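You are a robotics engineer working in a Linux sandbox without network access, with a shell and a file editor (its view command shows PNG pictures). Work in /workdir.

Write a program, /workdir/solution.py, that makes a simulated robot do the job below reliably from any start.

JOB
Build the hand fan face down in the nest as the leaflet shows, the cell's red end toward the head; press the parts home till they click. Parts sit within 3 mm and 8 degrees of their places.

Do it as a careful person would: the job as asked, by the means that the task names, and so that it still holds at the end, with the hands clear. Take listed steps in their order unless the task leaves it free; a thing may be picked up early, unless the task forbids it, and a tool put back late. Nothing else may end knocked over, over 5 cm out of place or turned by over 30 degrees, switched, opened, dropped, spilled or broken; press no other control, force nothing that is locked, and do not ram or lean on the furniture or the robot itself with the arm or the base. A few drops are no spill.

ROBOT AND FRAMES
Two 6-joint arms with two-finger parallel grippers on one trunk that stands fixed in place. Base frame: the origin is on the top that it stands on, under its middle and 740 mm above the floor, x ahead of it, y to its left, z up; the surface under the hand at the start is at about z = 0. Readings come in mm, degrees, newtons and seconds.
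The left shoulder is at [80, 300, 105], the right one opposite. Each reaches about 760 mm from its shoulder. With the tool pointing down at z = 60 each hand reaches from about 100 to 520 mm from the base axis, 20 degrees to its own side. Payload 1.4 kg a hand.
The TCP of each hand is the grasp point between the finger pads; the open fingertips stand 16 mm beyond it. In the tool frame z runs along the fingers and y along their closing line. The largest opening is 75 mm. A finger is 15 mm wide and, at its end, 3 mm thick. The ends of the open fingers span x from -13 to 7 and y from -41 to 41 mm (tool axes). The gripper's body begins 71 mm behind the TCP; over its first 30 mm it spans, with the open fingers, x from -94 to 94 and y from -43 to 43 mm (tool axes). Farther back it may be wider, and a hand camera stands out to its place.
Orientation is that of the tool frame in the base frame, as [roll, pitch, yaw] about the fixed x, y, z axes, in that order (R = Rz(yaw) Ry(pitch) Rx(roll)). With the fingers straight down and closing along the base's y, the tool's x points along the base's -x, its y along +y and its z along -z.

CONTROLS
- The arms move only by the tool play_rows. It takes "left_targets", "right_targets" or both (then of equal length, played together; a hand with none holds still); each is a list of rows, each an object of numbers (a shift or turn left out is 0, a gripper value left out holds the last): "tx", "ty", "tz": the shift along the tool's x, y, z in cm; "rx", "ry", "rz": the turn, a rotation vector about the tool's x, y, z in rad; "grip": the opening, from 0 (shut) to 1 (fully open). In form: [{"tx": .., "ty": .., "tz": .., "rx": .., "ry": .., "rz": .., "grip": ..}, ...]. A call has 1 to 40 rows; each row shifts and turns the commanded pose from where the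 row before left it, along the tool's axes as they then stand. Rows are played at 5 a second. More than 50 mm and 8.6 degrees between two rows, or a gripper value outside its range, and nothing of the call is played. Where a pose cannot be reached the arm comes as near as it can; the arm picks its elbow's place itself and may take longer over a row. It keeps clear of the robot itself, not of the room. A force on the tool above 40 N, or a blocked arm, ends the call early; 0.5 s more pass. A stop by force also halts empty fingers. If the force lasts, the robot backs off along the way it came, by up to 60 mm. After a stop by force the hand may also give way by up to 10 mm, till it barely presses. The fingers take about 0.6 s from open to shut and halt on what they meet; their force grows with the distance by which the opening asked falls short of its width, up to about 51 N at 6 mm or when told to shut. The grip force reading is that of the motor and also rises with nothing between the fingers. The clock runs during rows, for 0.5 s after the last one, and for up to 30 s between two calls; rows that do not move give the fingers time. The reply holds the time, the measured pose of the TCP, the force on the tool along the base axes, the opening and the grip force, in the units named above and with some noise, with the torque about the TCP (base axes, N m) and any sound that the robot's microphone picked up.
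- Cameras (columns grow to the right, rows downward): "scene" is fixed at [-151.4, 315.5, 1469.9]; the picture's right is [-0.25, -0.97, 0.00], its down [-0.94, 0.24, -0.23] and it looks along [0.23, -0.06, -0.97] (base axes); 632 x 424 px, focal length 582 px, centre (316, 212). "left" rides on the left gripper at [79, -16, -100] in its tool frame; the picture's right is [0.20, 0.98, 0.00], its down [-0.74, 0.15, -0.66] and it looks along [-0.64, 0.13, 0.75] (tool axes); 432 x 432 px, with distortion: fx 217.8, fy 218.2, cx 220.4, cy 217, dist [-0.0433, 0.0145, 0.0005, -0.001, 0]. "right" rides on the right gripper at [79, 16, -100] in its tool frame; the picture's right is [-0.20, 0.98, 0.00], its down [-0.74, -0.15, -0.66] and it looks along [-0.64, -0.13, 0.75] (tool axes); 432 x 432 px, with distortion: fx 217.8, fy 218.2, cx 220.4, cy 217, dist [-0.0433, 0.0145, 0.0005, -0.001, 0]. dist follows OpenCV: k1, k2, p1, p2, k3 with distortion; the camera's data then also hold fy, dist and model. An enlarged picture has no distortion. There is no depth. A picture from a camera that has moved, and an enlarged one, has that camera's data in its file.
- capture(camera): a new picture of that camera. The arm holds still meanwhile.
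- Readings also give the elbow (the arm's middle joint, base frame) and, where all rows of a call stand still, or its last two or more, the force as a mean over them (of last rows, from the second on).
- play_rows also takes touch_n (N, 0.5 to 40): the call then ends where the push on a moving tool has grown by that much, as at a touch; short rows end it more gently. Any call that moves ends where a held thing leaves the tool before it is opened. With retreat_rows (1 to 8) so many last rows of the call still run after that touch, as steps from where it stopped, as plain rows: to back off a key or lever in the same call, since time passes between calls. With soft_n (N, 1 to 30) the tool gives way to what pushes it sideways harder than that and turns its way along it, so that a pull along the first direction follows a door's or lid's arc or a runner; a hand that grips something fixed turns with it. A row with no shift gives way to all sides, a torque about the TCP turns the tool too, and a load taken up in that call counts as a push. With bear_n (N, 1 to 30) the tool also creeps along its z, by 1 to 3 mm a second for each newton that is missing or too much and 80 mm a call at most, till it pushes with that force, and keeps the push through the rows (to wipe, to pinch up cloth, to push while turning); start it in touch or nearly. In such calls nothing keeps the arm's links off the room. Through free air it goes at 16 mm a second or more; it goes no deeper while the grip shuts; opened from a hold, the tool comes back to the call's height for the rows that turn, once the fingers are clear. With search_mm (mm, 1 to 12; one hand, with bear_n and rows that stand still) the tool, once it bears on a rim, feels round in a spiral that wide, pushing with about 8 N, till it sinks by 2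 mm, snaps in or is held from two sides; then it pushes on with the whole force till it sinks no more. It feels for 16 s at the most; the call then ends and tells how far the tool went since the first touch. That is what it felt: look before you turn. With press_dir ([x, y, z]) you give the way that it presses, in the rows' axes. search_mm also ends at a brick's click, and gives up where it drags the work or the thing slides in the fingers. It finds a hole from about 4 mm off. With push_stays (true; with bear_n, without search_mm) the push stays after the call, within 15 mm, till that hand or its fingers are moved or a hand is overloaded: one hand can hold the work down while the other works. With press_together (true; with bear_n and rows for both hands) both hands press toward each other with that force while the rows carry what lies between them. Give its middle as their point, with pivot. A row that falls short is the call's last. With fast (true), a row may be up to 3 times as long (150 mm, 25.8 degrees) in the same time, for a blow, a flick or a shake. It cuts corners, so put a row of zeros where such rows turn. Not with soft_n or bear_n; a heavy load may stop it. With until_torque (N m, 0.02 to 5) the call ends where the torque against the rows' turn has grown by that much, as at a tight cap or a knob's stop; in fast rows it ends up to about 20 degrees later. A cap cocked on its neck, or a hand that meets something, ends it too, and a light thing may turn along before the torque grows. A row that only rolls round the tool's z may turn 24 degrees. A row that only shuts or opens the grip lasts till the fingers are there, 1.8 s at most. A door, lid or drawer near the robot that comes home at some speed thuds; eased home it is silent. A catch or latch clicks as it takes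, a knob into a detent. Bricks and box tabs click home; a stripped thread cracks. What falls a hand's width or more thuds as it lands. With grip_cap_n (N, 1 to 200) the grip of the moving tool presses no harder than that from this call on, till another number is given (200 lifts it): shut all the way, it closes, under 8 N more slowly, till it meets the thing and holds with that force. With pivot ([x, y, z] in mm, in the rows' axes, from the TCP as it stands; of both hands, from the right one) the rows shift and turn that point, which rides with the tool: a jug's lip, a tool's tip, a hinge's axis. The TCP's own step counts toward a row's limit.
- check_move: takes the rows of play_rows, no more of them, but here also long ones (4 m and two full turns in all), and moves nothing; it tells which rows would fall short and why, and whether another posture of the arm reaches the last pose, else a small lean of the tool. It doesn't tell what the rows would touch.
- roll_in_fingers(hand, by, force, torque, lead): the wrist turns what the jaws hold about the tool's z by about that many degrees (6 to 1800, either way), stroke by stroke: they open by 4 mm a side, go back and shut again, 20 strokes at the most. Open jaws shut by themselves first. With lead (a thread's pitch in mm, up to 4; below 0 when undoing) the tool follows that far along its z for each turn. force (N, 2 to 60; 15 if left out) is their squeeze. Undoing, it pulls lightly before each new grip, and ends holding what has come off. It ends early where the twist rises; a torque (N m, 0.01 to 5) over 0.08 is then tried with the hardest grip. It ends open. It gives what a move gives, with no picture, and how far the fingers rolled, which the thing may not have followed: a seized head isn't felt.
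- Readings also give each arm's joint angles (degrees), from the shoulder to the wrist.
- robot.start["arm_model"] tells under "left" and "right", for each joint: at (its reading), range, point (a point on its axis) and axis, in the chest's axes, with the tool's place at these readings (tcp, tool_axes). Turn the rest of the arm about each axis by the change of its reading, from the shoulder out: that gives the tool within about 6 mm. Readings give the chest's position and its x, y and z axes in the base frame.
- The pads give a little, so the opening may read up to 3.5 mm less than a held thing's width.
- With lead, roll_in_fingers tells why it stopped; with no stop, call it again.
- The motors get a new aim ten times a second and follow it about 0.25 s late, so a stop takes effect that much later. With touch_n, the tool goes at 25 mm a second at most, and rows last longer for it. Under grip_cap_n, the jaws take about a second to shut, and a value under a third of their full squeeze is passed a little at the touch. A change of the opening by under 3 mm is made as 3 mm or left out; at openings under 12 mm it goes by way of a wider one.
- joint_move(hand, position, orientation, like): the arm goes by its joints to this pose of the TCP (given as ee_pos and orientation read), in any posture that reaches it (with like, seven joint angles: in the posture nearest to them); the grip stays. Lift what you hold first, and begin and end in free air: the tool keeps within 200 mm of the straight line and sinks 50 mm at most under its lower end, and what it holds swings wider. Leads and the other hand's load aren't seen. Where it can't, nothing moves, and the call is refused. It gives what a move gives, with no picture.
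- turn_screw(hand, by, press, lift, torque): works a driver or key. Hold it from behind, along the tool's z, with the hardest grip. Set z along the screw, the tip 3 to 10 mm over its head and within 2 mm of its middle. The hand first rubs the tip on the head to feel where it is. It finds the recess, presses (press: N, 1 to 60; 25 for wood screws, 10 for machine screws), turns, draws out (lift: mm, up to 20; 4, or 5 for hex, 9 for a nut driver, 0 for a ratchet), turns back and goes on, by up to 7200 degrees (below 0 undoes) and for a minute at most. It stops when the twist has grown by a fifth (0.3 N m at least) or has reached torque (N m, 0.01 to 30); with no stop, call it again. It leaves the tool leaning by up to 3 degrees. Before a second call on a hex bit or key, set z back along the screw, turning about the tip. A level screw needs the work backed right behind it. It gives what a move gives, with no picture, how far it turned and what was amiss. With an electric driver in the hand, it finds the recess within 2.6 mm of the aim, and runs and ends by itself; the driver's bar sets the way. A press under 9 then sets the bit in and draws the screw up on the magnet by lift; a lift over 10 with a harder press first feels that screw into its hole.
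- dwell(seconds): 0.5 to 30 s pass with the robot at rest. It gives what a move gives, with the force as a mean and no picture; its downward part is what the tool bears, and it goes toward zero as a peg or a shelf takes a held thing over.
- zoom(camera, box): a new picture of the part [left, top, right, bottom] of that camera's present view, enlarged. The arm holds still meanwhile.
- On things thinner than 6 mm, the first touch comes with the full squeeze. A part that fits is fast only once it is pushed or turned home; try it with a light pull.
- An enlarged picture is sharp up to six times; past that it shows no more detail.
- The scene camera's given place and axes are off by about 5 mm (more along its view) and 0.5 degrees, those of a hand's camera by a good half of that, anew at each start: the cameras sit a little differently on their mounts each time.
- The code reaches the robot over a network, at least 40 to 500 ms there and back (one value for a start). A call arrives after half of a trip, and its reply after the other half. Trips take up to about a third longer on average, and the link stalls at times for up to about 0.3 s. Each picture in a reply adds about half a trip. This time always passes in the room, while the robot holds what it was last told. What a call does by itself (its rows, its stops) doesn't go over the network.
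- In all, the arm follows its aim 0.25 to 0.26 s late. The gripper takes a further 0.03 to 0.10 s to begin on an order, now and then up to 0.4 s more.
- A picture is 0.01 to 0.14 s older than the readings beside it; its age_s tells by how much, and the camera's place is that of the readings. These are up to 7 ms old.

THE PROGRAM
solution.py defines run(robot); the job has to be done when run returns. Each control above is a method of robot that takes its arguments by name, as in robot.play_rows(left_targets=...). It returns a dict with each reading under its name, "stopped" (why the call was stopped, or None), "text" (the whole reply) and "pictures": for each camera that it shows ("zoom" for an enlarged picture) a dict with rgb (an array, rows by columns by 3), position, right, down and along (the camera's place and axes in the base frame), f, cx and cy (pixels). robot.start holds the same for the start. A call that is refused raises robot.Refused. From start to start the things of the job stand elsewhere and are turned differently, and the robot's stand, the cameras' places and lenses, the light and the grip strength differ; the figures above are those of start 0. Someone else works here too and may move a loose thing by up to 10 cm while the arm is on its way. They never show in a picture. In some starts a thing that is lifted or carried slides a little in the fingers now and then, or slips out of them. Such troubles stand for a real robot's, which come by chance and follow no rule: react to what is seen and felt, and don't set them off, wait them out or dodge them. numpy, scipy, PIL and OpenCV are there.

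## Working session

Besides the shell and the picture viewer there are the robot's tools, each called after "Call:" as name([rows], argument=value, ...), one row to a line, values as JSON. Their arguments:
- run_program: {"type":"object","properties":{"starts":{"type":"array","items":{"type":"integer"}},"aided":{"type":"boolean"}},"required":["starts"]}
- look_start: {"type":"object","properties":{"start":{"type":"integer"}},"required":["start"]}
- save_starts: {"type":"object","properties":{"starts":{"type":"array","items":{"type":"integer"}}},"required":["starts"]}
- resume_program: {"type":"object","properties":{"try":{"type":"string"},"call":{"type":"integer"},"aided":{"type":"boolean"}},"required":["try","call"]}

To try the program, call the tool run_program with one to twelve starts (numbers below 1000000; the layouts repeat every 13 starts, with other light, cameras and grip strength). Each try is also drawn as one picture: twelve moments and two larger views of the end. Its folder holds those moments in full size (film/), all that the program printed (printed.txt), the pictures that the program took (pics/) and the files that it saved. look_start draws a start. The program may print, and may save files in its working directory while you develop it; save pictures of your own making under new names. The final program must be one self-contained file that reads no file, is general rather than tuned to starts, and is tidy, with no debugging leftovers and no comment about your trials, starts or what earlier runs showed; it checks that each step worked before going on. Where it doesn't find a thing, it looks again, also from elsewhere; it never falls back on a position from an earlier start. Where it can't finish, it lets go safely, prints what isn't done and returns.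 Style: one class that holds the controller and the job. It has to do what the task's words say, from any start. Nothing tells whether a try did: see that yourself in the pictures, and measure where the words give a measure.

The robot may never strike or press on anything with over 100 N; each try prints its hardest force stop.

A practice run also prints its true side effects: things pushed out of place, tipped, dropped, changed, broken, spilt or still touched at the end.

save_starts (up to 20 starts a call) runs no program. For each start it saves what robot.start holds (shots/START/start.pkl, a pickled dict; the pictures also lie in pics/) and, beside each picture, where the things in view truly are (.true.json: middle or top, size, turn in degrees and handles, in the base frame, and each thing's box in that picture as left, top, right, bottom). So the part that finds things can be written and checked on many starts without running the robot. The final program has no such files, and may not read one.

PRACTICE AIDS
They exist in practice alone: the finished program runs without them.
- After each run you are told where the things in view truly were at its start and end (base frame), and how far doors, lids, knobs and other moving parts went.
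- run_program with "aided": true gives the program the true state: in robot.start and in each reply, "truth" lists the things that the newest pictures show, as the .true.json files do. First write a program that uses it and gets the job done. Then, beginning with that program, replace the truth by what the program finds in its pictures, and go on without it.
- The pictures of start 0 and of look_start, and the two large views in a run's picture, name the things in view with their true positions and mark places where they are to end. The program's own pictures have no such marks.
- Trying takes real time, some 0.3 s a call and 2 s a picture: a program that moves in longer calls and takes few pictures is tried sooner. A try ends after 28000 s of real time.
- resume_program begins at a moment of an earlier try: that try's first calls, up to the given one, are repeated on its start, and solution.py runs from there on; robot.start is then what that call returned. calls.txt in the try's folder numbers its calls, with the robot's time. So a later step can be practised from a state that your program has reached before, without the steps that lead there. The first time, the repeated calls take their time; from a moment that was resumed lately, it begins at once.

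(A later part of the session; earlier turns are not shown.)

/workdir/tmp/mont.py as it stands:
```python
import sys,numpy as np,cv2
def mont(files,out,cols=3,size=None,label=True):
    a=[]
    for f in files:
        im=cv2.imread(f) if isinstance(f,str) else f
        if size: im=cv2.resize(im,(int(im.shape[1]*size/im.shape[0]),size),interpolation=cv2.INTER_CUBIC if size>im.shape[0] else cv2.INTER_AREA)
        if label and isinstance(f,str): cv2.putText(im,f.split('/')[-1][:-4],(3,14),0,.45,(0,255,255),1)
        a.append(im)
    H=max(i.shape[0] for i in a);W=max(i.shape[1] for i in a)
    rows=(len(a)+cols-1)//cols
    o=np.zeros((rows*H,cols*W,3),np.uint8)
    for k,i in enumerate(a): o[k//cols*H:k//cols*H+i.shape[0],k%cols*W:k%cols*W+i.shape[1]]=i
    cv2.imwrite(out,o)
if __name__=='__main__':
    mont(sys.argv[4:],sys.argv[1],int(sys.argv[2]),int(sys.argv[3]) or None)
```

Call:
run_program(starts=[8,3])

```text
start 8: the program ran to its end; ended at 1024 s after 759 calls; force stops 0; side effects: none; picture: runs/031_start8/film.png
truly, at the start (base frame, mm): front housing middle [97.0, 91.0, 13.0], turned -4.0 degrees; ceramic cooler tile middle [245.0, 384.0, 16.0], turned -100.0 degrees; round grille middle [255.0, -115.0, 6.0], turned 69.0 degrees; copper heat sink middle [421.0, 420.0, 5.0], turned -37.0 degrees; small motor middle [368.0, 389.0, 8.0], turned -45.0 degrees; bare frame middle [357.0, 277.0, 9.0], turned -161.0 degrees; driver board middle [237.0, 335.0, 19.0], turned -100.0 degrees; cell clamp middle [155.0, 180.0, 6.0], turned 83.0 degrees; wire loop middle [227.0, 286.0, 16.0], turned -100.0 degrees; open back shell middle [296.0, 45.0, 17.0], turned -25.0 degrees; trim ring middle [345.0, -123.0, 5.0], turned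 -17.0 degrees; parts pallet middle [237.0, 335.0, 8.0], turned -100.0 degrees; hand fan leaflet middle [573.0, 178.0, 133.0], turned -90.0 degrees; carton of trim rings middle [599.0, -345.0, 55.0], turned -88.0 degrees; carton of rotors middle [593.0, -155.0, 85.0], turned -89.0 degrees; carton of back shells middle [599.0, 505.0, 70.0], turned -91.0 degrees
truly, at the end (base frame, mm): front housing middle [333.0, 175.0, 23.0], turned -91.0 degrees; round grille middle [333.0, 174.0, 67.0], turned -5.0 degrees; copper heat sink middle [333.0, 175.0, 24.0], turned -91.0 degrees; small motor middle [333.0, 175.0, 34.0], turned -32.0 degrees; small rotor middle [333.0, 175.0, 46.0], turned -154.0 degrees; bare frame middle [282.0, 175.0, 32.0], turned -90.0 degrees; wire loop middle [193.0, 175.0, 34.0], turned -89.0 degrees; open back shell middle [283.0, 175.0, 45.0], turned -90.0 degrees; trim ring middle [333.0, 175.0, 70.0], turned 47.0 degrees; parts pallet middle [237.0, 335.0, 8.0], turned -100.0 degrees
13 built

start 3: the program ran to its end; ended at 1112 s after 800 calls; force stops 0; side effects: none; picture: runs/031_start3/film.png
truly, at the start (base frame, mm): front housing middle [244.0, 163.0, 13.0], turned -133.0 degrees; ceramic cooler tile middle [159.0, 25.0, 16.0], turned -97.0 degrees; round grille middle [261.0, -462.0, 6.0], turned -124.0 degrees; copper heat sink middle [221.0, 91.0, 5.0], turned 69.0 degrees; small motor middle [30.0, 94.0, 8.0], turned 12.0 degrees; small rotor middle [94.0, 150.0, 8.0], turned -131.0 degrees; bare frame middle [365.0, 14.0, 9.0], turned 13.0 degrees; driver board middle [153.0, -25.0, 19.0], turned -97.0 degrees; banded cell middle [380.0, -218.0, 9.0], turned -144.0 degrees; cell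 clamp middle [237.0, -306.0, 6.0], turned -132.0 degrees; wire loop middle [146.0, -75.0, 16.0], turned -97.0 degrees; open back shell middle [363.0, -361.0, 17.0], turned -2.0 degrees; trim ring middle [122.0, -544.0, 5.0], turned 36.0 degrees; carton of front housings middle [543.0, 345.0, 55.0], turned -92.0 degrees; hand fan leaflet middle [550.0, -183.0, 133.0], turned -86.0 degrees; carton of back shells middle [549.0, 155.0, 70.0], turned -91.0 degrees
truly, at the end (base frame, mm): front housing middle [284.0, -175.0, 23.0], turned -89.0 degrees; ceramic cooler tile middle [284.0, -174.0, 18.0], turned -179.0 degrees; round grille middle [261.0, -462.0, 6.0], turned -124.0 degrees; copper heat sink middle [221.0, 91.0, 5.0], turned 69.0 degrees; small motor middle [30.0, 94.0, 8.0], turned 12.0 degrees; small rotor middle [94.0, 150.0, 8.0], turned -131.0 degrees; bare frame middle [365.0, 14.0, 9.0], turned 13.0 degrees; driver board middle [153.0, -25.0, 19.0], turned -97.0 degrees; banded cell middle [380.0, -218.0, 9.0], turned -144.0 degrees; cell clamp middle [237.0, -306.0, 6.0], turned -132.0 degrees; wire loop middle [146.0, -75.0, 16.0], turned -97.0 degrees; open back shell middle [363.0, -361.0, 17.0], turned -2.0 degrees; trim ring middle [122.0, -544.0, 5.0], turned 36.0 degrees; carton of rotors middle [543.0, -505.0, 85.0], turned -89.0 degrees
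1 built
```

```bash
cd /workdir && grep -v settle runs/031_start8/log.txt | cut -c1-200 | awk '/surveyed/{f=1} f' | head -230
```

```text
== checkpoint 90 surveyed t 198
plan front housing left relay 0.79 0
  sight [-0.39 -3.22 -0.22 -0.42  0.27  0.08] 0.55 r 215.67 free z -0.22
  grip 57.8 59 off [ 0.25 -0.31  0.08] [ 0.76 -0.42 -0.02]
  in hand [ 0.32 -0.09 -0.07  0.11  0.11  0.17] 0.46 0.46 
  in hand [-0.    0.01 -0.02 -0.03 -0.2   0.01] 0.47 0.47 
plan front housing left direct 0.93 0
  sight [ 0.24 -0.29 -0.03 -0.35 -0.07  0.96] 0.5 r 277.71 free z -0.13
  grip 57.8 59 off [ 0.25  0.11 -0.09] [0.46 0.21 0.02]
  in hand [-0.12  0.02  0.05  0.18  0.01  0.41] 0.44 0.44 
== checkpoint 122 over front housing t 257
  in hand [-0.    0.01 -0.01  0.03  0.02 -0.01] 0.45 0.44 
  nest [ 1.35  0.01  0.46 -0.04 -0.03  0.11] 0.67
  start [0.07 1.1  8.86] dipped [-0.76 -0.58  3.41]
  slid [ 0.03  0.04 -0.15]
  lowered [ 0.16 -0.08 -0.56] [-1.1  1.2  1.5]
  nest [ 0.84 -0.28  0.92 -0.05 -0.21  0.12] 0.65
  placed [ 0.02  0.12 -0.93 -0.09 -0.12 -0.14] 0.5 0.37 
== checkpoint 141 built front housing t 290
plan cooler tile left direct 0.95 0
  sight [ 1.15  2.22 -0.29  0.7  -0.07  0.04] 0.7 r 203.38 free z -0.23
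  grip 18.6 20 off [-0.36  0.08  0.09] [-0.26  0.18  0.09]
  in hand [-0.37  0.08 -0.   -0.05 -0.02 -0.23] 0.56 0.56 
== checkpoint 154 over cooler tile t 323
  in hand [-0.04  0.02 -0.03  0.01 -0.25  0.1 ] 0.65 0.65 
  nest [ 0.88 -0.45 -0.01  0.01 -0.07  0.08] 0.54
  start [ 0.86 -0.44  7.67] dipped [-1.39  0.56  4.81]
  lowered [-1.39  0.56  4.81] [-1.9  0.   1.3]
  nest [ 0.73 -0.42  0.01 -0.   -0.07  0.  ] 0.51
  placed [ 0.26  0.36 -0.45  0.54 -0.3   0.19] 0.67 0.7 
== checkpoint 168 built cooler tile t 355
plan heat sink left relay 0.47 28
  sight [1.35 3.38 0.77 0.38 0.1  0.25] 0.67 r 380.15 free z 1.18
  grip 19.0 20 off [-0.05  0.11 -0.18] [-0.06  0.41  0.02]
  in hand [ 1.57  0.03  0.45  0.39 -0.41 -0.8 ] 0.64 0.66 
  in hand [ 0.01 -0.01 -0.01  0.02  0.09  0.02] 0.65 0.66 
plan heat sink left direct 0.95 0
  sight [ 0.11 -0.07  0.86  0.43 -0.25 -0.2 ] 0.59 r 282.7 free z 1.11
  grip 19.0 20 off [ 0.05  0.7  -0.54] [0.93 0.59 0.18]
  in hand [ 0.32  0.05 -0.01 -0.16  0.05 -0.19] 0.55 0.54 
== checkpoint 203 over heat sink t 446
  in hand [-0.02  0.02 -0.03  0.01 -0.05  0.08] 0.49 0.5 
  nest [ 1.05 -0.29 -0.14 -0.01 -0.07  0.12] 0.52
  start [ 0.48 -0.16  3.74] dipped [-0.13  0.07  1.32]
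  lowered [0.31 0.38 0.83] [-0.6 -1.7  4.2]
  nest [ 0.94 -0.13  0.27 -0.03 -0.09 -0.05] 0.5
  placed [ 0.04  0.18  0.76  0.09 -0.45  0.1 ] 0.56 0.56 
  #226  heard: snap
  push 14 [ 2.01  0.58 -2.09] [ 0.9 -1.1 15.6]
== checkpoint 228 built heat sink t 504
plan motor left relay 0.63 31
  sight [ 0.95  0.71  1.95  0.42 -0.45 -0.01] 0.62 r 328.65 free z 2.2
  grip 13.7 15 off [0.72 0.11 0.8 ] [ 1.1  -0.29  2.01]
  in hand [ 0.06 -0.16  0.23 -0.12 -0.48 -0.61] 0.63 0.63 
  in hand [-1.59  0.25  1.96  0.27 -0.25  0.1 ] 0.58 0.68 SLID
plan motor left direct 0.99 0
  sight [-1.62 -1.52  1.31  0.13 -0.16 -5.16] 0.63 r 273.42 free z 2.74
  grip 13.7 15 off [0.34 0.71 0.39] [0.04 0.41 0.39]
  in hand [-0.09 -0.01 -0.28 -0.05 -0.03 -0.24] 0.63 0.66 
== checkpoint 264 over motor t 578
  in hand [ 0.    0.   -0.03  0.08 -0.09 -0.01] 0.63 0.65 
  nest [ 0.99 -0.17 -0.13 -0.04 -0.06  0.01] 0.47
  start [0.82 0.31 8.37] dipped [-1.09 -0.19  3.62]
  slid [ 0.64 -0.08  2.26]
  lowered [ 0.74 -0.07  1.85] [-0.4  0.1  2.9]
  nest [ 1.29 -1.1   0.02 -0.02 -0.05  0.11] 0.46
  placed [-0.24  0.03  2.6   0.33 -0.87 -0.26] 0.64 0.65 
  #286  heard: snap
  push 14 [ 0.02 -1.02 -2.63] [-0.6  0.3 16.3]
== checkpoint 288 built motor t 629
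plan rotor left direct 0.99 0
  sight [-0.05  1.66  0.69  0.24  0.06  0.03] 0.6 r 256.42 free z 0.86
  grip 16.3 18 off [0.22 0.69 0.18] [-0.18  1.18  0.46]
  in hand [-0.59  0.2  -0.27 -0.44 -0.57  0.63] 0.53 0.54 
== checkpoint 302 over rotor t 662
  in hand [-0.06 -0.01 -0.02 -0.08  0.04  0.07] 0.61 0.62 
  nest [ 0.88 -0.27  0.62  0.09 -0.03 -0.03] 0.54
  start [-0.22  1.12  9.  ] dipped [-0.85  1.    4.69]
  slid [-0.59 -0.38  1.12]
  lowered [-0.27 -0.17  0.42] [0.8 0.3 4.5]
  nest [ 0.98 -0.34  0.51  0.07 -0.05 -0.06] 0.52
  placed [-0.09 -0.36  0.58 -0.15  0.    1.58] 0.66 0.66 
  #330  heard: snap
  push 14 [-0.89 -0.74 -1.5 ] [ 0.  -0.3 15.2]
== checkpoint 332 built rotor t 734
plan frame left direct 0.91 0
  sight [ 1.22 -2.69  0.51 -0.1   0.1  -0.01] 0.7 r 323.56 free z 0.48
  grip 33.1 34 off [0.33 0.36 0.01] [0.23 0.46 0.11]
  in hand [ 1.23 -0.13 -0.18  0.27 -0.19  0.19] 0.63 0.64 
== checkpoint 342 over frame t 764
  in hand [ 0.01 -0.02 -0.02  0.02 -0.06 -0.01] 0.65 0.65 
  nest [-0.26 -0.79  0.46  0.01 -0.01 -0.06] 0.69
  start [ 0.68  0.72 12.76] dipped [ 0.42 -0.9   5.26]
  start [0.35 1.07 7.51] dipped [0.06 0.8  1.74]
  lowered [ 0.19 -0.49 -0.18] [1.2 0.5 3. ]
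  nest [-0.72 -0.06  0.54  0.01 -0.01 -0.02] 0.62
  placed [-0.01  0.41  1.51  0.3  -0.62  0.21] 0.66 0.67 
  #367  heard: snap
  push 19 [ 1.22  0.14 -3.26] [ 0.1  0.9 20.1]
== checkpoint 369 built frame t 823
plan driver board left direct 0.95 0
  sight [ 0.96  0.98 -0.24 -0.2   0.1  -0.18] 0.56 r 179.91 free z -0.62
  grip 10.6 11.6 off [ 0.15 -0.44  0.35] [ 0.33 -0.25  0.85]
  in hand [-0.29 -0.12 -0.04  0.3   0.33 -0.33] 0.55 0.55 
== checkpoint 384 over driver board t 850
  in hand [-0.05  0.04 -0.02  0.03 -0.01 -0.03] 0.62 0.63 
  nest [-0.06 -0.09  0.21 -0.02 -0.03 -0.13] 0.52
  start [-0.02  0.4   8.39] dipped [-0.63 -0.27  4.56]
  slid [-0.21 -0.44  1.15]
  lowered [-0.34 -0.24  0.94] [-1.1  0.3  3.9]
  nest [ 0.89 -0.19 -0.12 -0.07 -0.01 -0.32] 0.5
  placed [-0.06 -0.02 -0.37  1.07  1.06  0.52] 0.58 0.62 
  #410  heard: snap
  push 14 [ 1.44 -1.19  0.15] [ 0.9 -1.5 16.8]
== checkpoint 412 built driver board t 912
plan cell left relay 0.6 28
  sight [-0.08  0.2   2.71 -0.01  0.03 -0.13] 0.74 r 102.67 free z 3.05
  grip 16.7 18 off [ 0.06  0.32 -0.45] [ 0.15  0.31 -0.05]
  in hand [-0.74 -0.13 -0.38 -0.26 -0.1  -0.1 ] 0.73 0.73 
  in hand [-0.01  0.02 -0.02  0.02 -0.05  0.09] 0.73 0.73 
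plan cell left direct 0.9 0
  sight [-0.09 -2.33  3.19  0.72  0.42  0.45] 0.75 r 247.02 free z 3.47
  grip 16.7 18 off [-0.82 -1.71 -0.56] [-0.43 -1.42 -0.44]
  in hand [ 1.1  -0.23  0.26 -0.51  0.23 -0.38] 0.73 0.73 
== checkpoint 445 over cell t 984
  in hand [-0.02 -0.04 -0.01 -0.06 -0.05 -0.03] 0.68 0.68 
  nest [ 0.81  0.29 -0.62 -0.09  0.03 -0.13] 0.49
  start [ 0.99  0.25 15.83] dipped [ 1.15  0.37 14.6 ]
  slid [ 0.28  0.56 12.22]
  lowered [ 0.28  0.56 12.22] [ 0.2 -0.5 12.3]
  in hand [-1.2   0.18  0.62 -0.53 -5.64  0.27] 0.53 0.63 SLID
  nest [ 0.98 -0.29 -0.12 -0.13  0.06 -0.  ] 0.47
  start [ 0.15  0.76 15.03] dipped [ 0.04  1.05 14.71]
  slid [ 1.13 -1.12  6.6 ]
  lowered [ 1.13 -1.12  6.6 ] [ 1.1 -0.3 12.2]
  in hand [ -1.92  -0.04  -0.77  -0.06 -12.01   0.38] 0.31 0.67 SLID
  nest [ 0.01  0.11 -0.05 -0.06  0.06  0.05] 0.44
  start [ 0.99  0.14 15.52] dipped [ 0.61 -0.38 12.11]
  slid [ 0.39 -0.28  7.73]
  lowered [ 0.39 -0.28  7.73] [ 2.3 -0.6  4.4]
  in hand [-0.07 -0.   -0.1   0.02 -0.2  -0.15] 0.66 0.71 
  nest [ 0.86  0.05  0.58  0.05 -0.   -0.02] 0.54
  start [ 0.47  0.49 15.76] dipped [-0.95 -1.03 10.56]
  slid [ 0.16 -0.63  7.43]
  lowered [ 0.16 -0.63  7.43] [0.8 1.2 3.4]
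  in hand [-0.04 -0.01 -0.07 -0.01 -0.22 -0.07] 0.66 0.69 
  nest [ 2.77 -0.04  0.55  0.02 -0.    0.05] 0.53
  start [ 0.28  0.36 15.88] dipped [-0.39 -0.84 11.88]
  slid [ 0.26 -1.63  7.78]
  lowered [ 0.26 -1.63  7.78] [0.1 0.4 3.5]
  in hand [-0.03  0.02 -0.05  0.02 -0.17  0.07] 0.68 0.71 
  nest [ 2.48 -0.34  0.6   0.06  0.01 -0.05] 0.53
  start [ 0.53  0.46 15.64] dipped [ 0.06 -0.64 11.34]
  slid [-0.08 -1.08  7.15]
  lowered [-0.08 -1.08  7.15] [ 0.2 -0.7  4.1]
  nest [ 0.22 -0.22  0.82 -0.16 -0.04 -0.18] 0.47
  placed [ 0.47  0.68  7.04 -1.56 -8.    0.47] 0.54 0.69 ASKEW
  #524  heard: snap
  push 14 [ 0.04  0.01 -8.67] [ 0.8 -1.3  9.7]
== checkpoint 526 built cell t 1157
plan cell clamp left relay 0.58 28
  sight [ 0.67 -0.5  -0.57  0.09 -0.09  0.83] 0.66 r 155.69 free z -0.88
  grip 23.9 25 off [-0.45 -0.26 -0.79] [-0.74  0.03 -1.4 ]
  in hand [-1.43 -0.04 -0.47  0.9  -0.68 -1.26] 0.69 0.7 
  in hand [ 0.03  0.    0.03 -0.03  0.39 -0.05] 0.67 0.67 
plan cell clamp left direct 0.97 0
  sight [ 0.55  1.38 -1.34 -0.3   0.46 -0.46] 0.69 r 268.44 free z -1.74
  grip 23.9 25 off [-0.12  0.46  0.36] [-0.3   0.86 -0.65]
  in hand [ 0.69  0.43 -2.19 -0.79  0.2  -0.21] 0.58 0.69 SLID
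== checkpoint 564 over cell clamp t 1206
  in hand [ 0.05  0.    0.04 -0.05 -0.12  0.  ] 0.61 0.61 
  nest [ 0.72  0.87  0.53 -0.12 -0.02 -0.08] 0.42
  start [0.35 0.73 5.4 ] dipped [-0.15 -0.82  0.65]
  lowered [ 0.62  2.65 -0.71] [ 1.2 -0.7  2.6]
  nest [ 1.4  -0.52 -0.24 -0.04  0.02  0.05] 0.49
  placed [ 0.6   0.43  0.83 -0.66  0.32 -0.53] 0.55 0.61 
  #583  heard: snap
  push 14 [ 0.77 -0.47 -0.52] [-0.4  0.5 16.6]
== checkpoint 585 built cell clamp t 1238
plan wire loop left direct 0.87 0
  sight [ 0.97  0.81 -0.08 -0.2  -0.06  0.33] 0.63 r 167.19 free z -1.36
  grip 27.4 28.6 off [-0.27  0.49  0.18] [0.3  0.48 0.79]
  in hand [ 0.   -0.27  0.12  0.53 -0.19  0.01] 0.38 0.35 
== checkpoint 597 over wire loop t 1252
  in hand [ 0.04  0.02  0.02 -0.06  0.01 -0.14] 0.33 0.37 
  nest [ 0.19 -0.76  0.29 -0.07 -0.07  0.06] 0.56
  start [0.52 0.76 6.5 ] dipped [-0.08 -0.54  2.55]
  slid [0.05 0.21 2.02]
  lowered [ 0.37 -0.62  1.58] [-0.1  0.8  6.9]
  nest [ 0.26 -0.7   0.07 -0.01  0.   -0.  ] 0.53
  placed [ 0.22  0.06  0.45  0.43 -1.32 -0.79] 0.39 0.4 
  #619  heard: snap
  push 24 [ 0.1   0.52 -3.08] [-0.4 -0.3 26.6]
== checkpoint 621 built wire loop t 1287
plan back shell left direct 0.73 0
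  sight [ 0.03  0.11 -0.05 -0.1  -0.11 -0.05] 0.58 r 331.66 free z -0.08
  grip 31.2 33.8 off [ 0.28 -0.11  0.31] [ 0.47 -0.11  0.31]
  in hand [0.22 0.33 0.05 0.47 0.06 0.65] 0.48 0.52 
== checkpoint 633 over back shell t 1305
  in hand [-0.   -0.03  0.03  0.01 -0.08 -0.6 ] 0.51 0.51 
  nest [ 0.24 -0.45  0.46 -0.    0.01  0.02] 0.72
  start [ 0.04  0.37 17.05] dipped [ 0.09 -0.72 11.97]
  start [0.14 0.47 7.68] dipped [-0.42  0.19  2.31]
  lowered [-0.21 -0.44 -0.19] [1.4 0.7 1.9]
  nest [-0.4  -0.4   0.29 -0.01  0.01 -0.02] 0.65
  placed [-0.07 -0.13  1.76  0.83  0.24 -0.34] 0.53 0.54 
  #662  heard: snap
  push 24 [ 1.39  0.26 -3.28] [ 0.5  0.3 24.9]
== checkpoint 664 built back shell t 1357
plan grille left direct 0.84 0
  sight [ 0.84 -3.56  2.11 -0.34 -0.11 -0.84] 0.68 r 460.8 free z 2.39
  grip 12.5 14 off [ 0.34 -0.19 -0.85] [ 0.03 -0.68 -0.76]
  in hand [-0.15  0.02 -0.71 -0.47  0.43 -0.13] 0.71 0.72 
== checkpoint 680 over grille t 1380
  in hand [ 0.    0.01 -0.03 -0.01  0.02  0.  ] 0.7 0.7 
  nest [-0.07 -0.59  0.25 -0.02  0.02  0.06] 0.5
  start [ 0.17 -0.23  8.64] dipped [0.   0.27 6.42]
  slid [-0.49 -0.55 -0.4 ]
  lowered [-0.35  0.12 -0.59] [ 0.1 -0.3  2.8]
  nest [ 0.11 -0.36  0.72  0.04 -0.03  0.03] 0.46
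  placed [-0.17 -0.4  -0.87  0.16 -0.51 -0.  ] 0.59 0.47 
== checkpoint 698 built grille t 1410
plan trim ring right relay 1.0 0
  sight [-1.76 -0.52  0.23 -0.1   0.1  -0.16] 0.68 r 329.36 free z 0.36
  grip 58.1 59 off [ 0.04 -0.37 -0.44] [ 0.23 -0.46 -0.25]
  in hand [ 0.8  -0.07 -0.27  0.13  0.13  0.06] 0.64 0.64 
  in hand [ 0.    0.01 -0.04 -0.01  0.   -0.  ] 0.62 0.63 
plan trim ring left direct 0.94 0
  sight [ 2.83 -3.4  -0.15 -0.33 -0.05 -3.91] 0.7 r 290.94 free z -0.2
  grip 58.1 59 off [ 0.47 -0.2  -0.03] [1.57 0.3  0.91]
```

View /workdir/runs/031_start8/film.png

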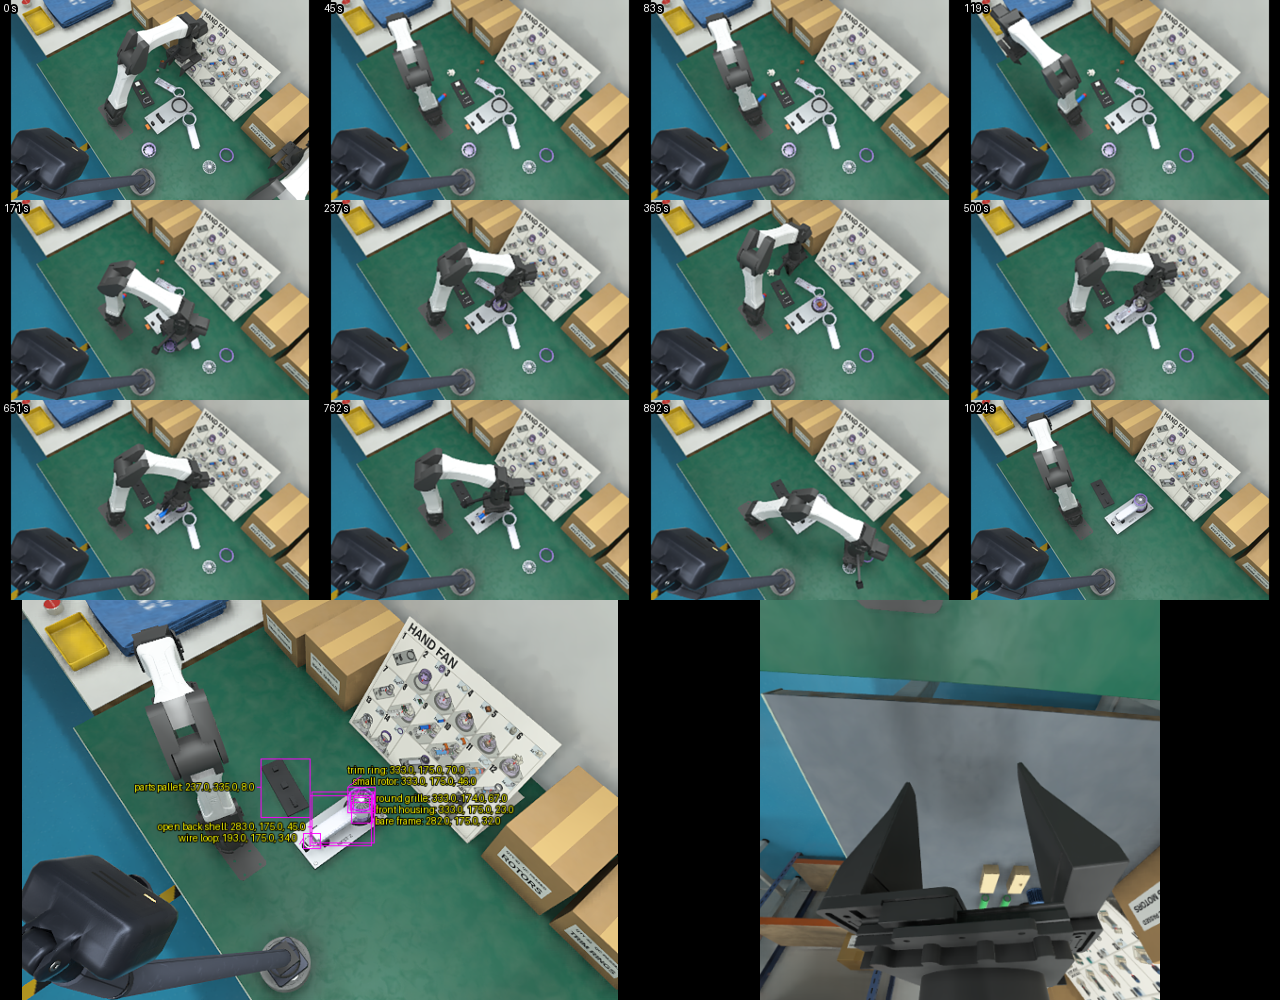

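```bash
cd /workdir && grep -v settle runs/031_start8/log.txt | cut -c1-200 | tail -14; echo; grep -v settle runs/031_start3/log.txt | cut -c1-200 | grep -v '^    ' | head -150
```

```text
  sight [ 2.83 -3.4  -0.15 -0.33 -0.05 -3.91] 0.7 r 290.94 free z -0.2
  grip 58.1 59 off [ 0.47 -0.2  -0.03] [1.57 0.3  0.91]
  in hand [ 0.72  0.12 -0.01 -0.34  0.01  0.04] 0.63 0.63 
== checkpoint 736 over trim ring t 1488
  in hand [ 0.    0.   -0.01 -0.04 -0.    0.  ] 0.57 0.58 
  nest [ 0.8   0.22  0.6  -0.01  0.04  0.  ] 0.44
  start [ 0.5  -0.18  6.53] dipped [-0.55 -0.51  1.91]
  lowered [ 0.15 -0.38  1.33] [ 0.4 -0.9  3.6]
  nest [ 0.8  -0.47  0.52  0.04 -0.01 -0.01] 0.46
  placed [-0.05 -0.15  1.81  0.08 -0.53  0.03] 0.6 0.6 
  #756  heard: snap
  push 24 [ 0.06 -1.42 -3.46] [-1.   0.6 24.1]
== checkpoint 758 built trim ring t 1542
The fan is built.

nest guess [ 266.86 -174.66   -9.09] -90.38 0.76
mount right [-1.21 -0.44 -0.39 -0.   -0.01  0.  ] 0.61
right errors [ 0.02 -0.26  0.55  2.37 -1.98  1.35] flange [-0.55 -0.23 -3.3 ] sights 7
mount left [-4.97  4.1  -0.9  -0.   -0.   -0.  ] 0.66
left errors [-0.66 -0.13  0.15  0.09  0.27  2.21] flange [-1.48  0.18 -2.07] sights 14
== checkpoint 45 ready t 106
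  blob [ 368.57 -220.14    8.  ] 40.2
found cell [ 369.34 -219.59    0.  ] -146 2.28
  blob [ 224.23 -304.17    8.  ] 21.2
found cell clamp [ 225.42 -305.1     0.  ] 47 2.18
  blob [  69.13 -202.36    8.  ] 16.7
  blob [ 355.11 -370.04    8.  ] 93.0
found back shell [ 353.82 -310.94   14.7 ] -3 2.08
  blob [216.31  91.23   8.  ] 13.9
found heat sink [215.68  91.01   0.  ] 68 2.09
  blob [ 247.2  -458.07    8.  ] 32.7
found grille [ 249.48 -461.75    0.  ] 0 2.15
  blob [ 108.93 -544.65    8.  ] 34.0
found trim ring [ 108.26 -546.87    0.  ] 1 2.3
  blob [ 232.9  -312.95    8.  ] 15.4
found cell clamp [ 227.22 -309.07    0.  ] 47 2.19
  blob [  46.97 -383.44    8.  ] 40.3
  blob [  96.87 -571.93    8.  ] 19.6
found trim ring [ 106.75 -550.3     0.  ] 0 2.2
  blob [ 394.61 -244.42    8.  ] 10.0
  blob [363.82  19.01   8.  ] 77.5
found frame [349.86  65.5    0.  ] 12 2.11
  blob [ 88.5  156.86   8.  ] 23.8
found rotor [ 89.02 155.82   0.  ] 66 2.13
  blob [ 22.09 110.48   8.  ] 8.5
found motor [ 22.14 111.56   7.47] 11 1.82
  blob [243.53 157.68   8.  ] 37.4
found front housing [239.63 163.2    0.  ] -134 2.09
  blob [139.98  -5.03   8.  ] 67.7
found pallet [145.3  -24.91   0.  ] 83 2.16
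  pedestal [('cooler tile', np.float64(0.54)), ('driver board', 0), ('wire loop', np.float64(0.72))]
  pedestal [('cooler tile', np.float64(0.37)), ('driver board', np.float64(0.7))]
  pedestal [('cooler tile', np.float64(0.75))]
== checkpoint 122 surveyed t 271
plan front housing right direct 0.65 0
  sight [-0.57  1.48  1.1  -0.08 -0.22  0.63] 0.55 r 497.99 free z 1.18
  grip 57.8 59 off [0.69 0.88 0.84] [0.2  0.59 0.08]
  in hand [-0.35 -0.15 -0.45 -0.31  0.14  0.38] 0.47 0.47 
== checkpoint 138 over front housing t 322
  in hand [-0.01 -0.01 -0.04  0.02 -0.01  0.03] 0.49 0.49 
  nest [ 0.82 -0.33  0.29 -0.02 -0.05 -0.05] 0.72
  start [-0.35  0.94  9.21] dipped [ 0.78 -0.51  4.51]
  slid [ 0.98 -0.01  0.45]
  lowered [ 1.    0.66 -1.43] [1.9 0.7 3.3]
  nest [ 0.41  0.4   0.29  0.04 -0.2  -0.09] 0.7
  placed [ 0.74  0.28 -1.01 -0.07  0.19  0.35] 0.54 0.4 
== checkpoint 152 built front housing t 359
plan cooler tile right direct 0.96 0
  sight [-1.34  2.55 -0.49  0.14 -0.48 -0.15] 0.7 r 340.18 free z -0.46
  grip 18.9 20 off [ 0.29 -0.29  0.41] [-0.37  0.    0.3 ]
  in hand [-0.54 -0.36 -0.35 -0.67 -0.59  2.21] 0.65 0.67 
== checkpoint 163 over cooler tile t 392
  in hand [-0.03 -0.05 -0.04 -0.05 -0.06 -0.06] 0.63 0.64 
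  nest [ 0.68 -0.12  0.07 -0.   -0.03 -0.16] 0.46
  start [1.07 0.28 7.71] dipped [0.51 0.6  4.9 ]
  lowered [0.51 0.6  4.9 ] [ 0.2 -1.1  0.4]
  nest [ 0.78 -0.09  0.83  0.   -0.11 -0.04] 0.42
  placed [ 1.12 -0.77 -2.07  0.39  0.41  0.11] 0.62 0.76 ASKEW
  push 9 [-0.56 -0.36 -0.57] [ 1.5  1.7 11.6]
  nest [ 0.44 -0.01  0.71 -0.   -0.12 -0.02] 0.43
  placed [ 1.05 -0.96 -2.12  0.09  0.4  -0.12] 0.63 0.77 ASKEW
  push 9 [-0.67 -0.95 -0.4 ] [-1.4  0.3 10. ]
  nest [ 0.4   0.11  0.82 -0.01 -0.13  0.01] 0.44
  placed [ 1.11 -0.91 -2.04 -0.08  0.27 -0.12] 0.63 0.77 ASKEW
  push 9 [-0.8  -1.12 -0.71] [-1.  -0.4 11.6]
  nest [ 0.52  0.15  0.76  0.   -0.12 -0.02] 0.43
  placed [ 1.27 -0.87 -2.1   0.01  0.2  -0.08] 0.62 0.76 ASKEW
  grip 19.2 20 off [-0.17  0.18  1.1 ] [-0.46  0.67  1.7 ]
  in hand [ -5.84  -0.75   4.47   0.94 -30.27   0.26] 0.54 0.71 SLID
== checkpoint 219 over cooler tile t 520
  in hand [ 0.11 -0.01  0.06  0.02 -0.05 -0.09] 0.64 0.65 
  nest [-0.21 -0.15  0.29  0.02  0.01 -0.06] 0.29
  start [ 0.19 -0.27  8.12] dipped [-1.54  0.26  6.82]
  slid [-1.57  0.14  6.22]
  lowered [-1.57  0.14  6.22] [ 0.1 -0.7  4.1]
  in hand [ 0.03  0.02  0.02 -0.02 -0.03  0.18] 0.69 0.7 
  nest [ 0.65 -0.82  0.2  -0.01 -0.   -0.01] 0.3
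  start [ 1.54 -0.12  6.67] dipped [-0.05  0.36  5.68]
  slid [0.54 0.31 5.35]
  lowered [0.54 0.31 5.35] [-2.  -0.3  0.8]
  nest [ 0.79  0.13  0.26  0.01 -0.16  0.02] 0.45
  placed [ 1.59  0.22 -1.61  0.43  0.21  1.3 ] 0.6 0.72 ASKEW
  push 9 [ 0.3  -0.09 -0.22] [ 0.5 -0.3 11.4]
  nest [ 0.66  0.27  0.27 -0.   -0.15  0.04] 0.46
  placed [ 1.42  0.26 -1.54  0.43  0.13  1.42] 0.63 0.74 ASKEW
  push 9 [ 0.74  0.01 -0.76] [-0.9 -0.8 11.6]
  nest [ 0.56  0.23  0.14 -0.01 -0.16  0.01] 0.45
  placed [ 1.46  0.3  -1.72  0.63  0.16  1.47] 0.6 0.74 ASKEW
  push 9 [-0.66  0.05 -0.26] [ 0.1 -1.2 12. ]
  nest [ 0.93  0.1   0.12 -0.06 -0.08 -0.03] 0.45
  placed [ 1.35  0.15 -1.38  0.28 -0.03  1.41] 0.62 0.75 ASKEW
  grip 23.9 20 off [-0.91 -0.26  0.92] [-0.91 -0.26  0.92]
TROUBLE the fingers missed the cooler tile
== checkpoint 302 trouble t 714
  pedestal [('cooler tile', np.float64(0.25))]
  pedestal [('cooler tile', np.float64(0.31))]
  blob [ 219.48 -302.37    8.  ] 10.3
found cell clamp [ 225.7  -305.12    0.  ] 47 2.17
  blob [ 111.64 -526.13    8.  ] 34.0
found trim ring [ 108.17 -543.87    0.  ] 1 2.3
  blob [ 233.84 -312.57    8.  ] 15.0
found cell clamp [ 227.42 -308.12    0.  ] 47 2.19
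  blob [ 234.99 -483.8     8.  ] 15.2
  blob [ 105.02 -565.5     8.  ] 27.7
found trim ring [ 106.79 -550.35    0.  ] 0 2.21
  blob [ 259.91 -486.08    8.  ] 14.1
  blob [ 393.95 -243.2     8.  ] 10.3
  pedestal [('cooler tile', np.float64(0.31))]
  pedestal [('cooler tile', np.float64(0.22))]
  pedestal [('cooler tile', np.float64(0.19))]
TROUBLE the cooler tile is not to be seen
== checkpoint 383 trouble t 879
  pedestal [('cooler tile', np.float64(0.24))]
  pedestal [('cooler tile', np.float64(0.3))]
  blob [ 219.58 -301.29    8.  ] 10.2
found cell clamp [ 225.47 -304.98    0.  ] 47 2.18
  blob [ 113.74 -524.51    8.  ] 31.3
found trim ring [ 108.2  -544.74   -0.  ] 0 2.29
  blob [ 232.54 -312.74    8.  ] 15.3
found cell clamp [ 226.85 -308.5     0.  ] 47 2.19
  blob [  76.81 -392.42    8.  ] 10.3
  blob [ 103.05 -565.1     8.  ] 26.8
found trim ring [ 106.65 -550.06    0.  ] 0 2.21
  blob [ 133.   -538.72    8.  ] 23.8
  blob [ 258.24 -484.9     8.  ] 16.5
  blob [ 394.06 -244.43    8.  ] 10.0
  blob [ 382.16 -207.19    8.  ] 23.9
found cell [ 372.98 -218.53    0.  ] -145 2.26
  pedestal [('cooler tile', np.float64(0.31))]
  pedestal [('cooler tile', np.float64(0.22))]
  pedestal [('cooler tile', np.float64(0.16))]
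TROUBLE the cooler tile is not to be seen
== checkpoint 467 trouble t 1041
  pedestal [('cooler tile', np.float64(0.25))]
  pedestal [('cooler tile', np.float64(0.3))]
  blob [ 219.39 -301.86    8.  ] 10.7
found cell clamp [ 225.63 -304.87    0.  ] 47 2.15
  blob [ 126.53 -521.16    8.  ] 15.2
  blob [ 232.3  -312.45    8.  ] 15.1
found cell clamp [ 226.98 -308.39    0.  ] 47 2.19
  blob [  70.73 -390.03    8.  ] 16.1
  blob [ 236.43 -484.57    8.  ] 15.6
  pedestal [('cooler tile', np.float64(0.31))]
  pedestal [('cooler tile', np.float64(0.22))]
  pedestal [('cooler tile', np.float64(0.18))]
```

```bash
cd /workdir && ls runs/031_start3/ov | head -30; python3 tmp/mont.py tmp/m.jpg 2 700 runs/031_start3/ov/*placed_front* $(ls runs/031_start3/ov/*placed_cooler* | head -1) $(ls runs/031_start8/ov/*placed_cooler* | head -1) $(ls runs/031_start8/ov/*placed_front* | head -1)
```

```text
0139_hover_front_housing.jpg
0152_placed_front_housing.jpg
0164_hover_cooler_tile.jpg
0174_placed_cooler_tile.jpg
0185_placed_cooler_tile.jpg
0197_placed_cooler_tile.jpg
0207_placed_cooler_tile.jpg
0220_hover_cooler_tile.jpg
0234_hover_cooler_tile.jpg
0251_placed_cooler_tile.jpg
0265_placed_cooler_tile.jpg
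0277_placed_cooler_tile.jpg
0288_placed_cooler_tile.jpg
```

View /workdir/tmp/m.jpg

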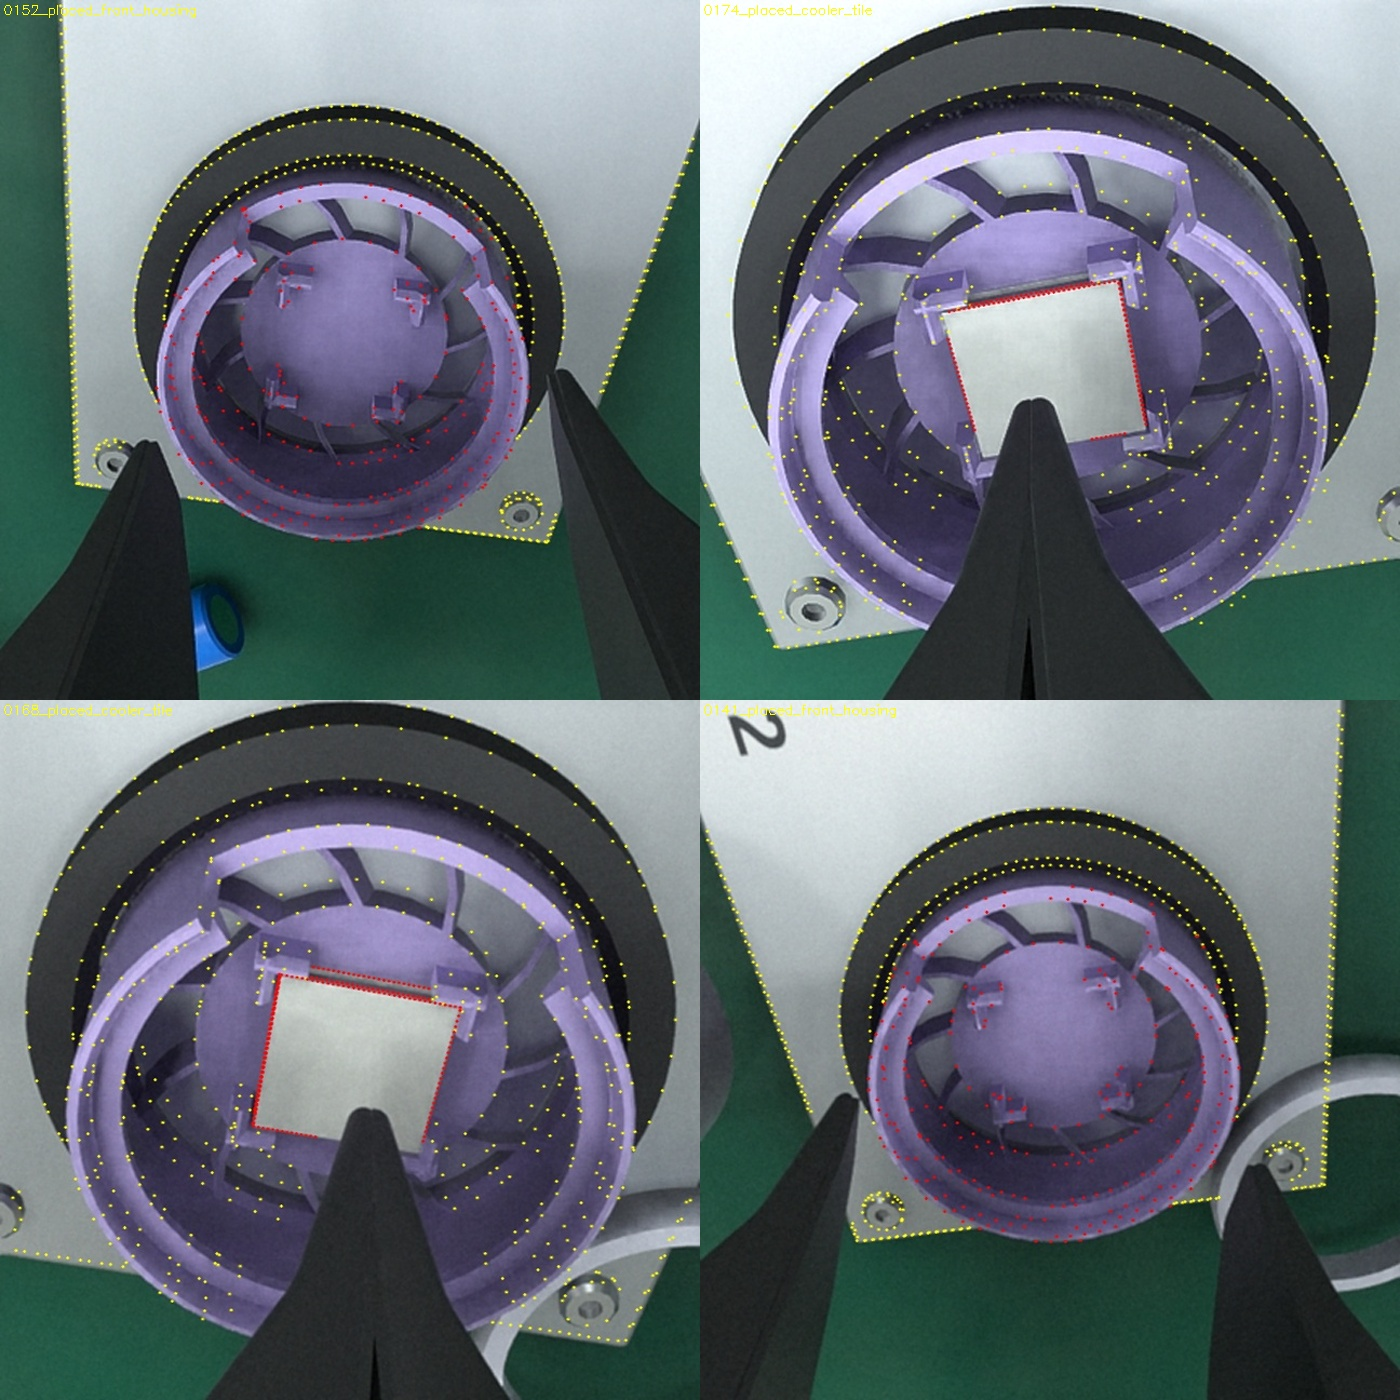

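```bash
cd /workdir && ls runs/031_start8/ov | grep cell; python3 tmp/mont.py tmp/m.jpg 2 800 $(ls runs/031_start8/ov/*hover_cell.jpg | head -2) $(ls runs/031_start8/ov/*placed_cell.jpg | head -1) $(ls runs/031_start8/ov/*hover_cell_clamp* | head -1)
```

```text
0446_hover_cell.jpg
0460_hover_cell.jpg
0467_hover_cell.jpg
0481_hover_cell.jpg
0492_hover_cell.jpg
0506_hover_cell.jpg
0518_placed_cell.jpg
0565_hover_cell_clamp.jpg
0577_placed_cell_clamp.jpg
```

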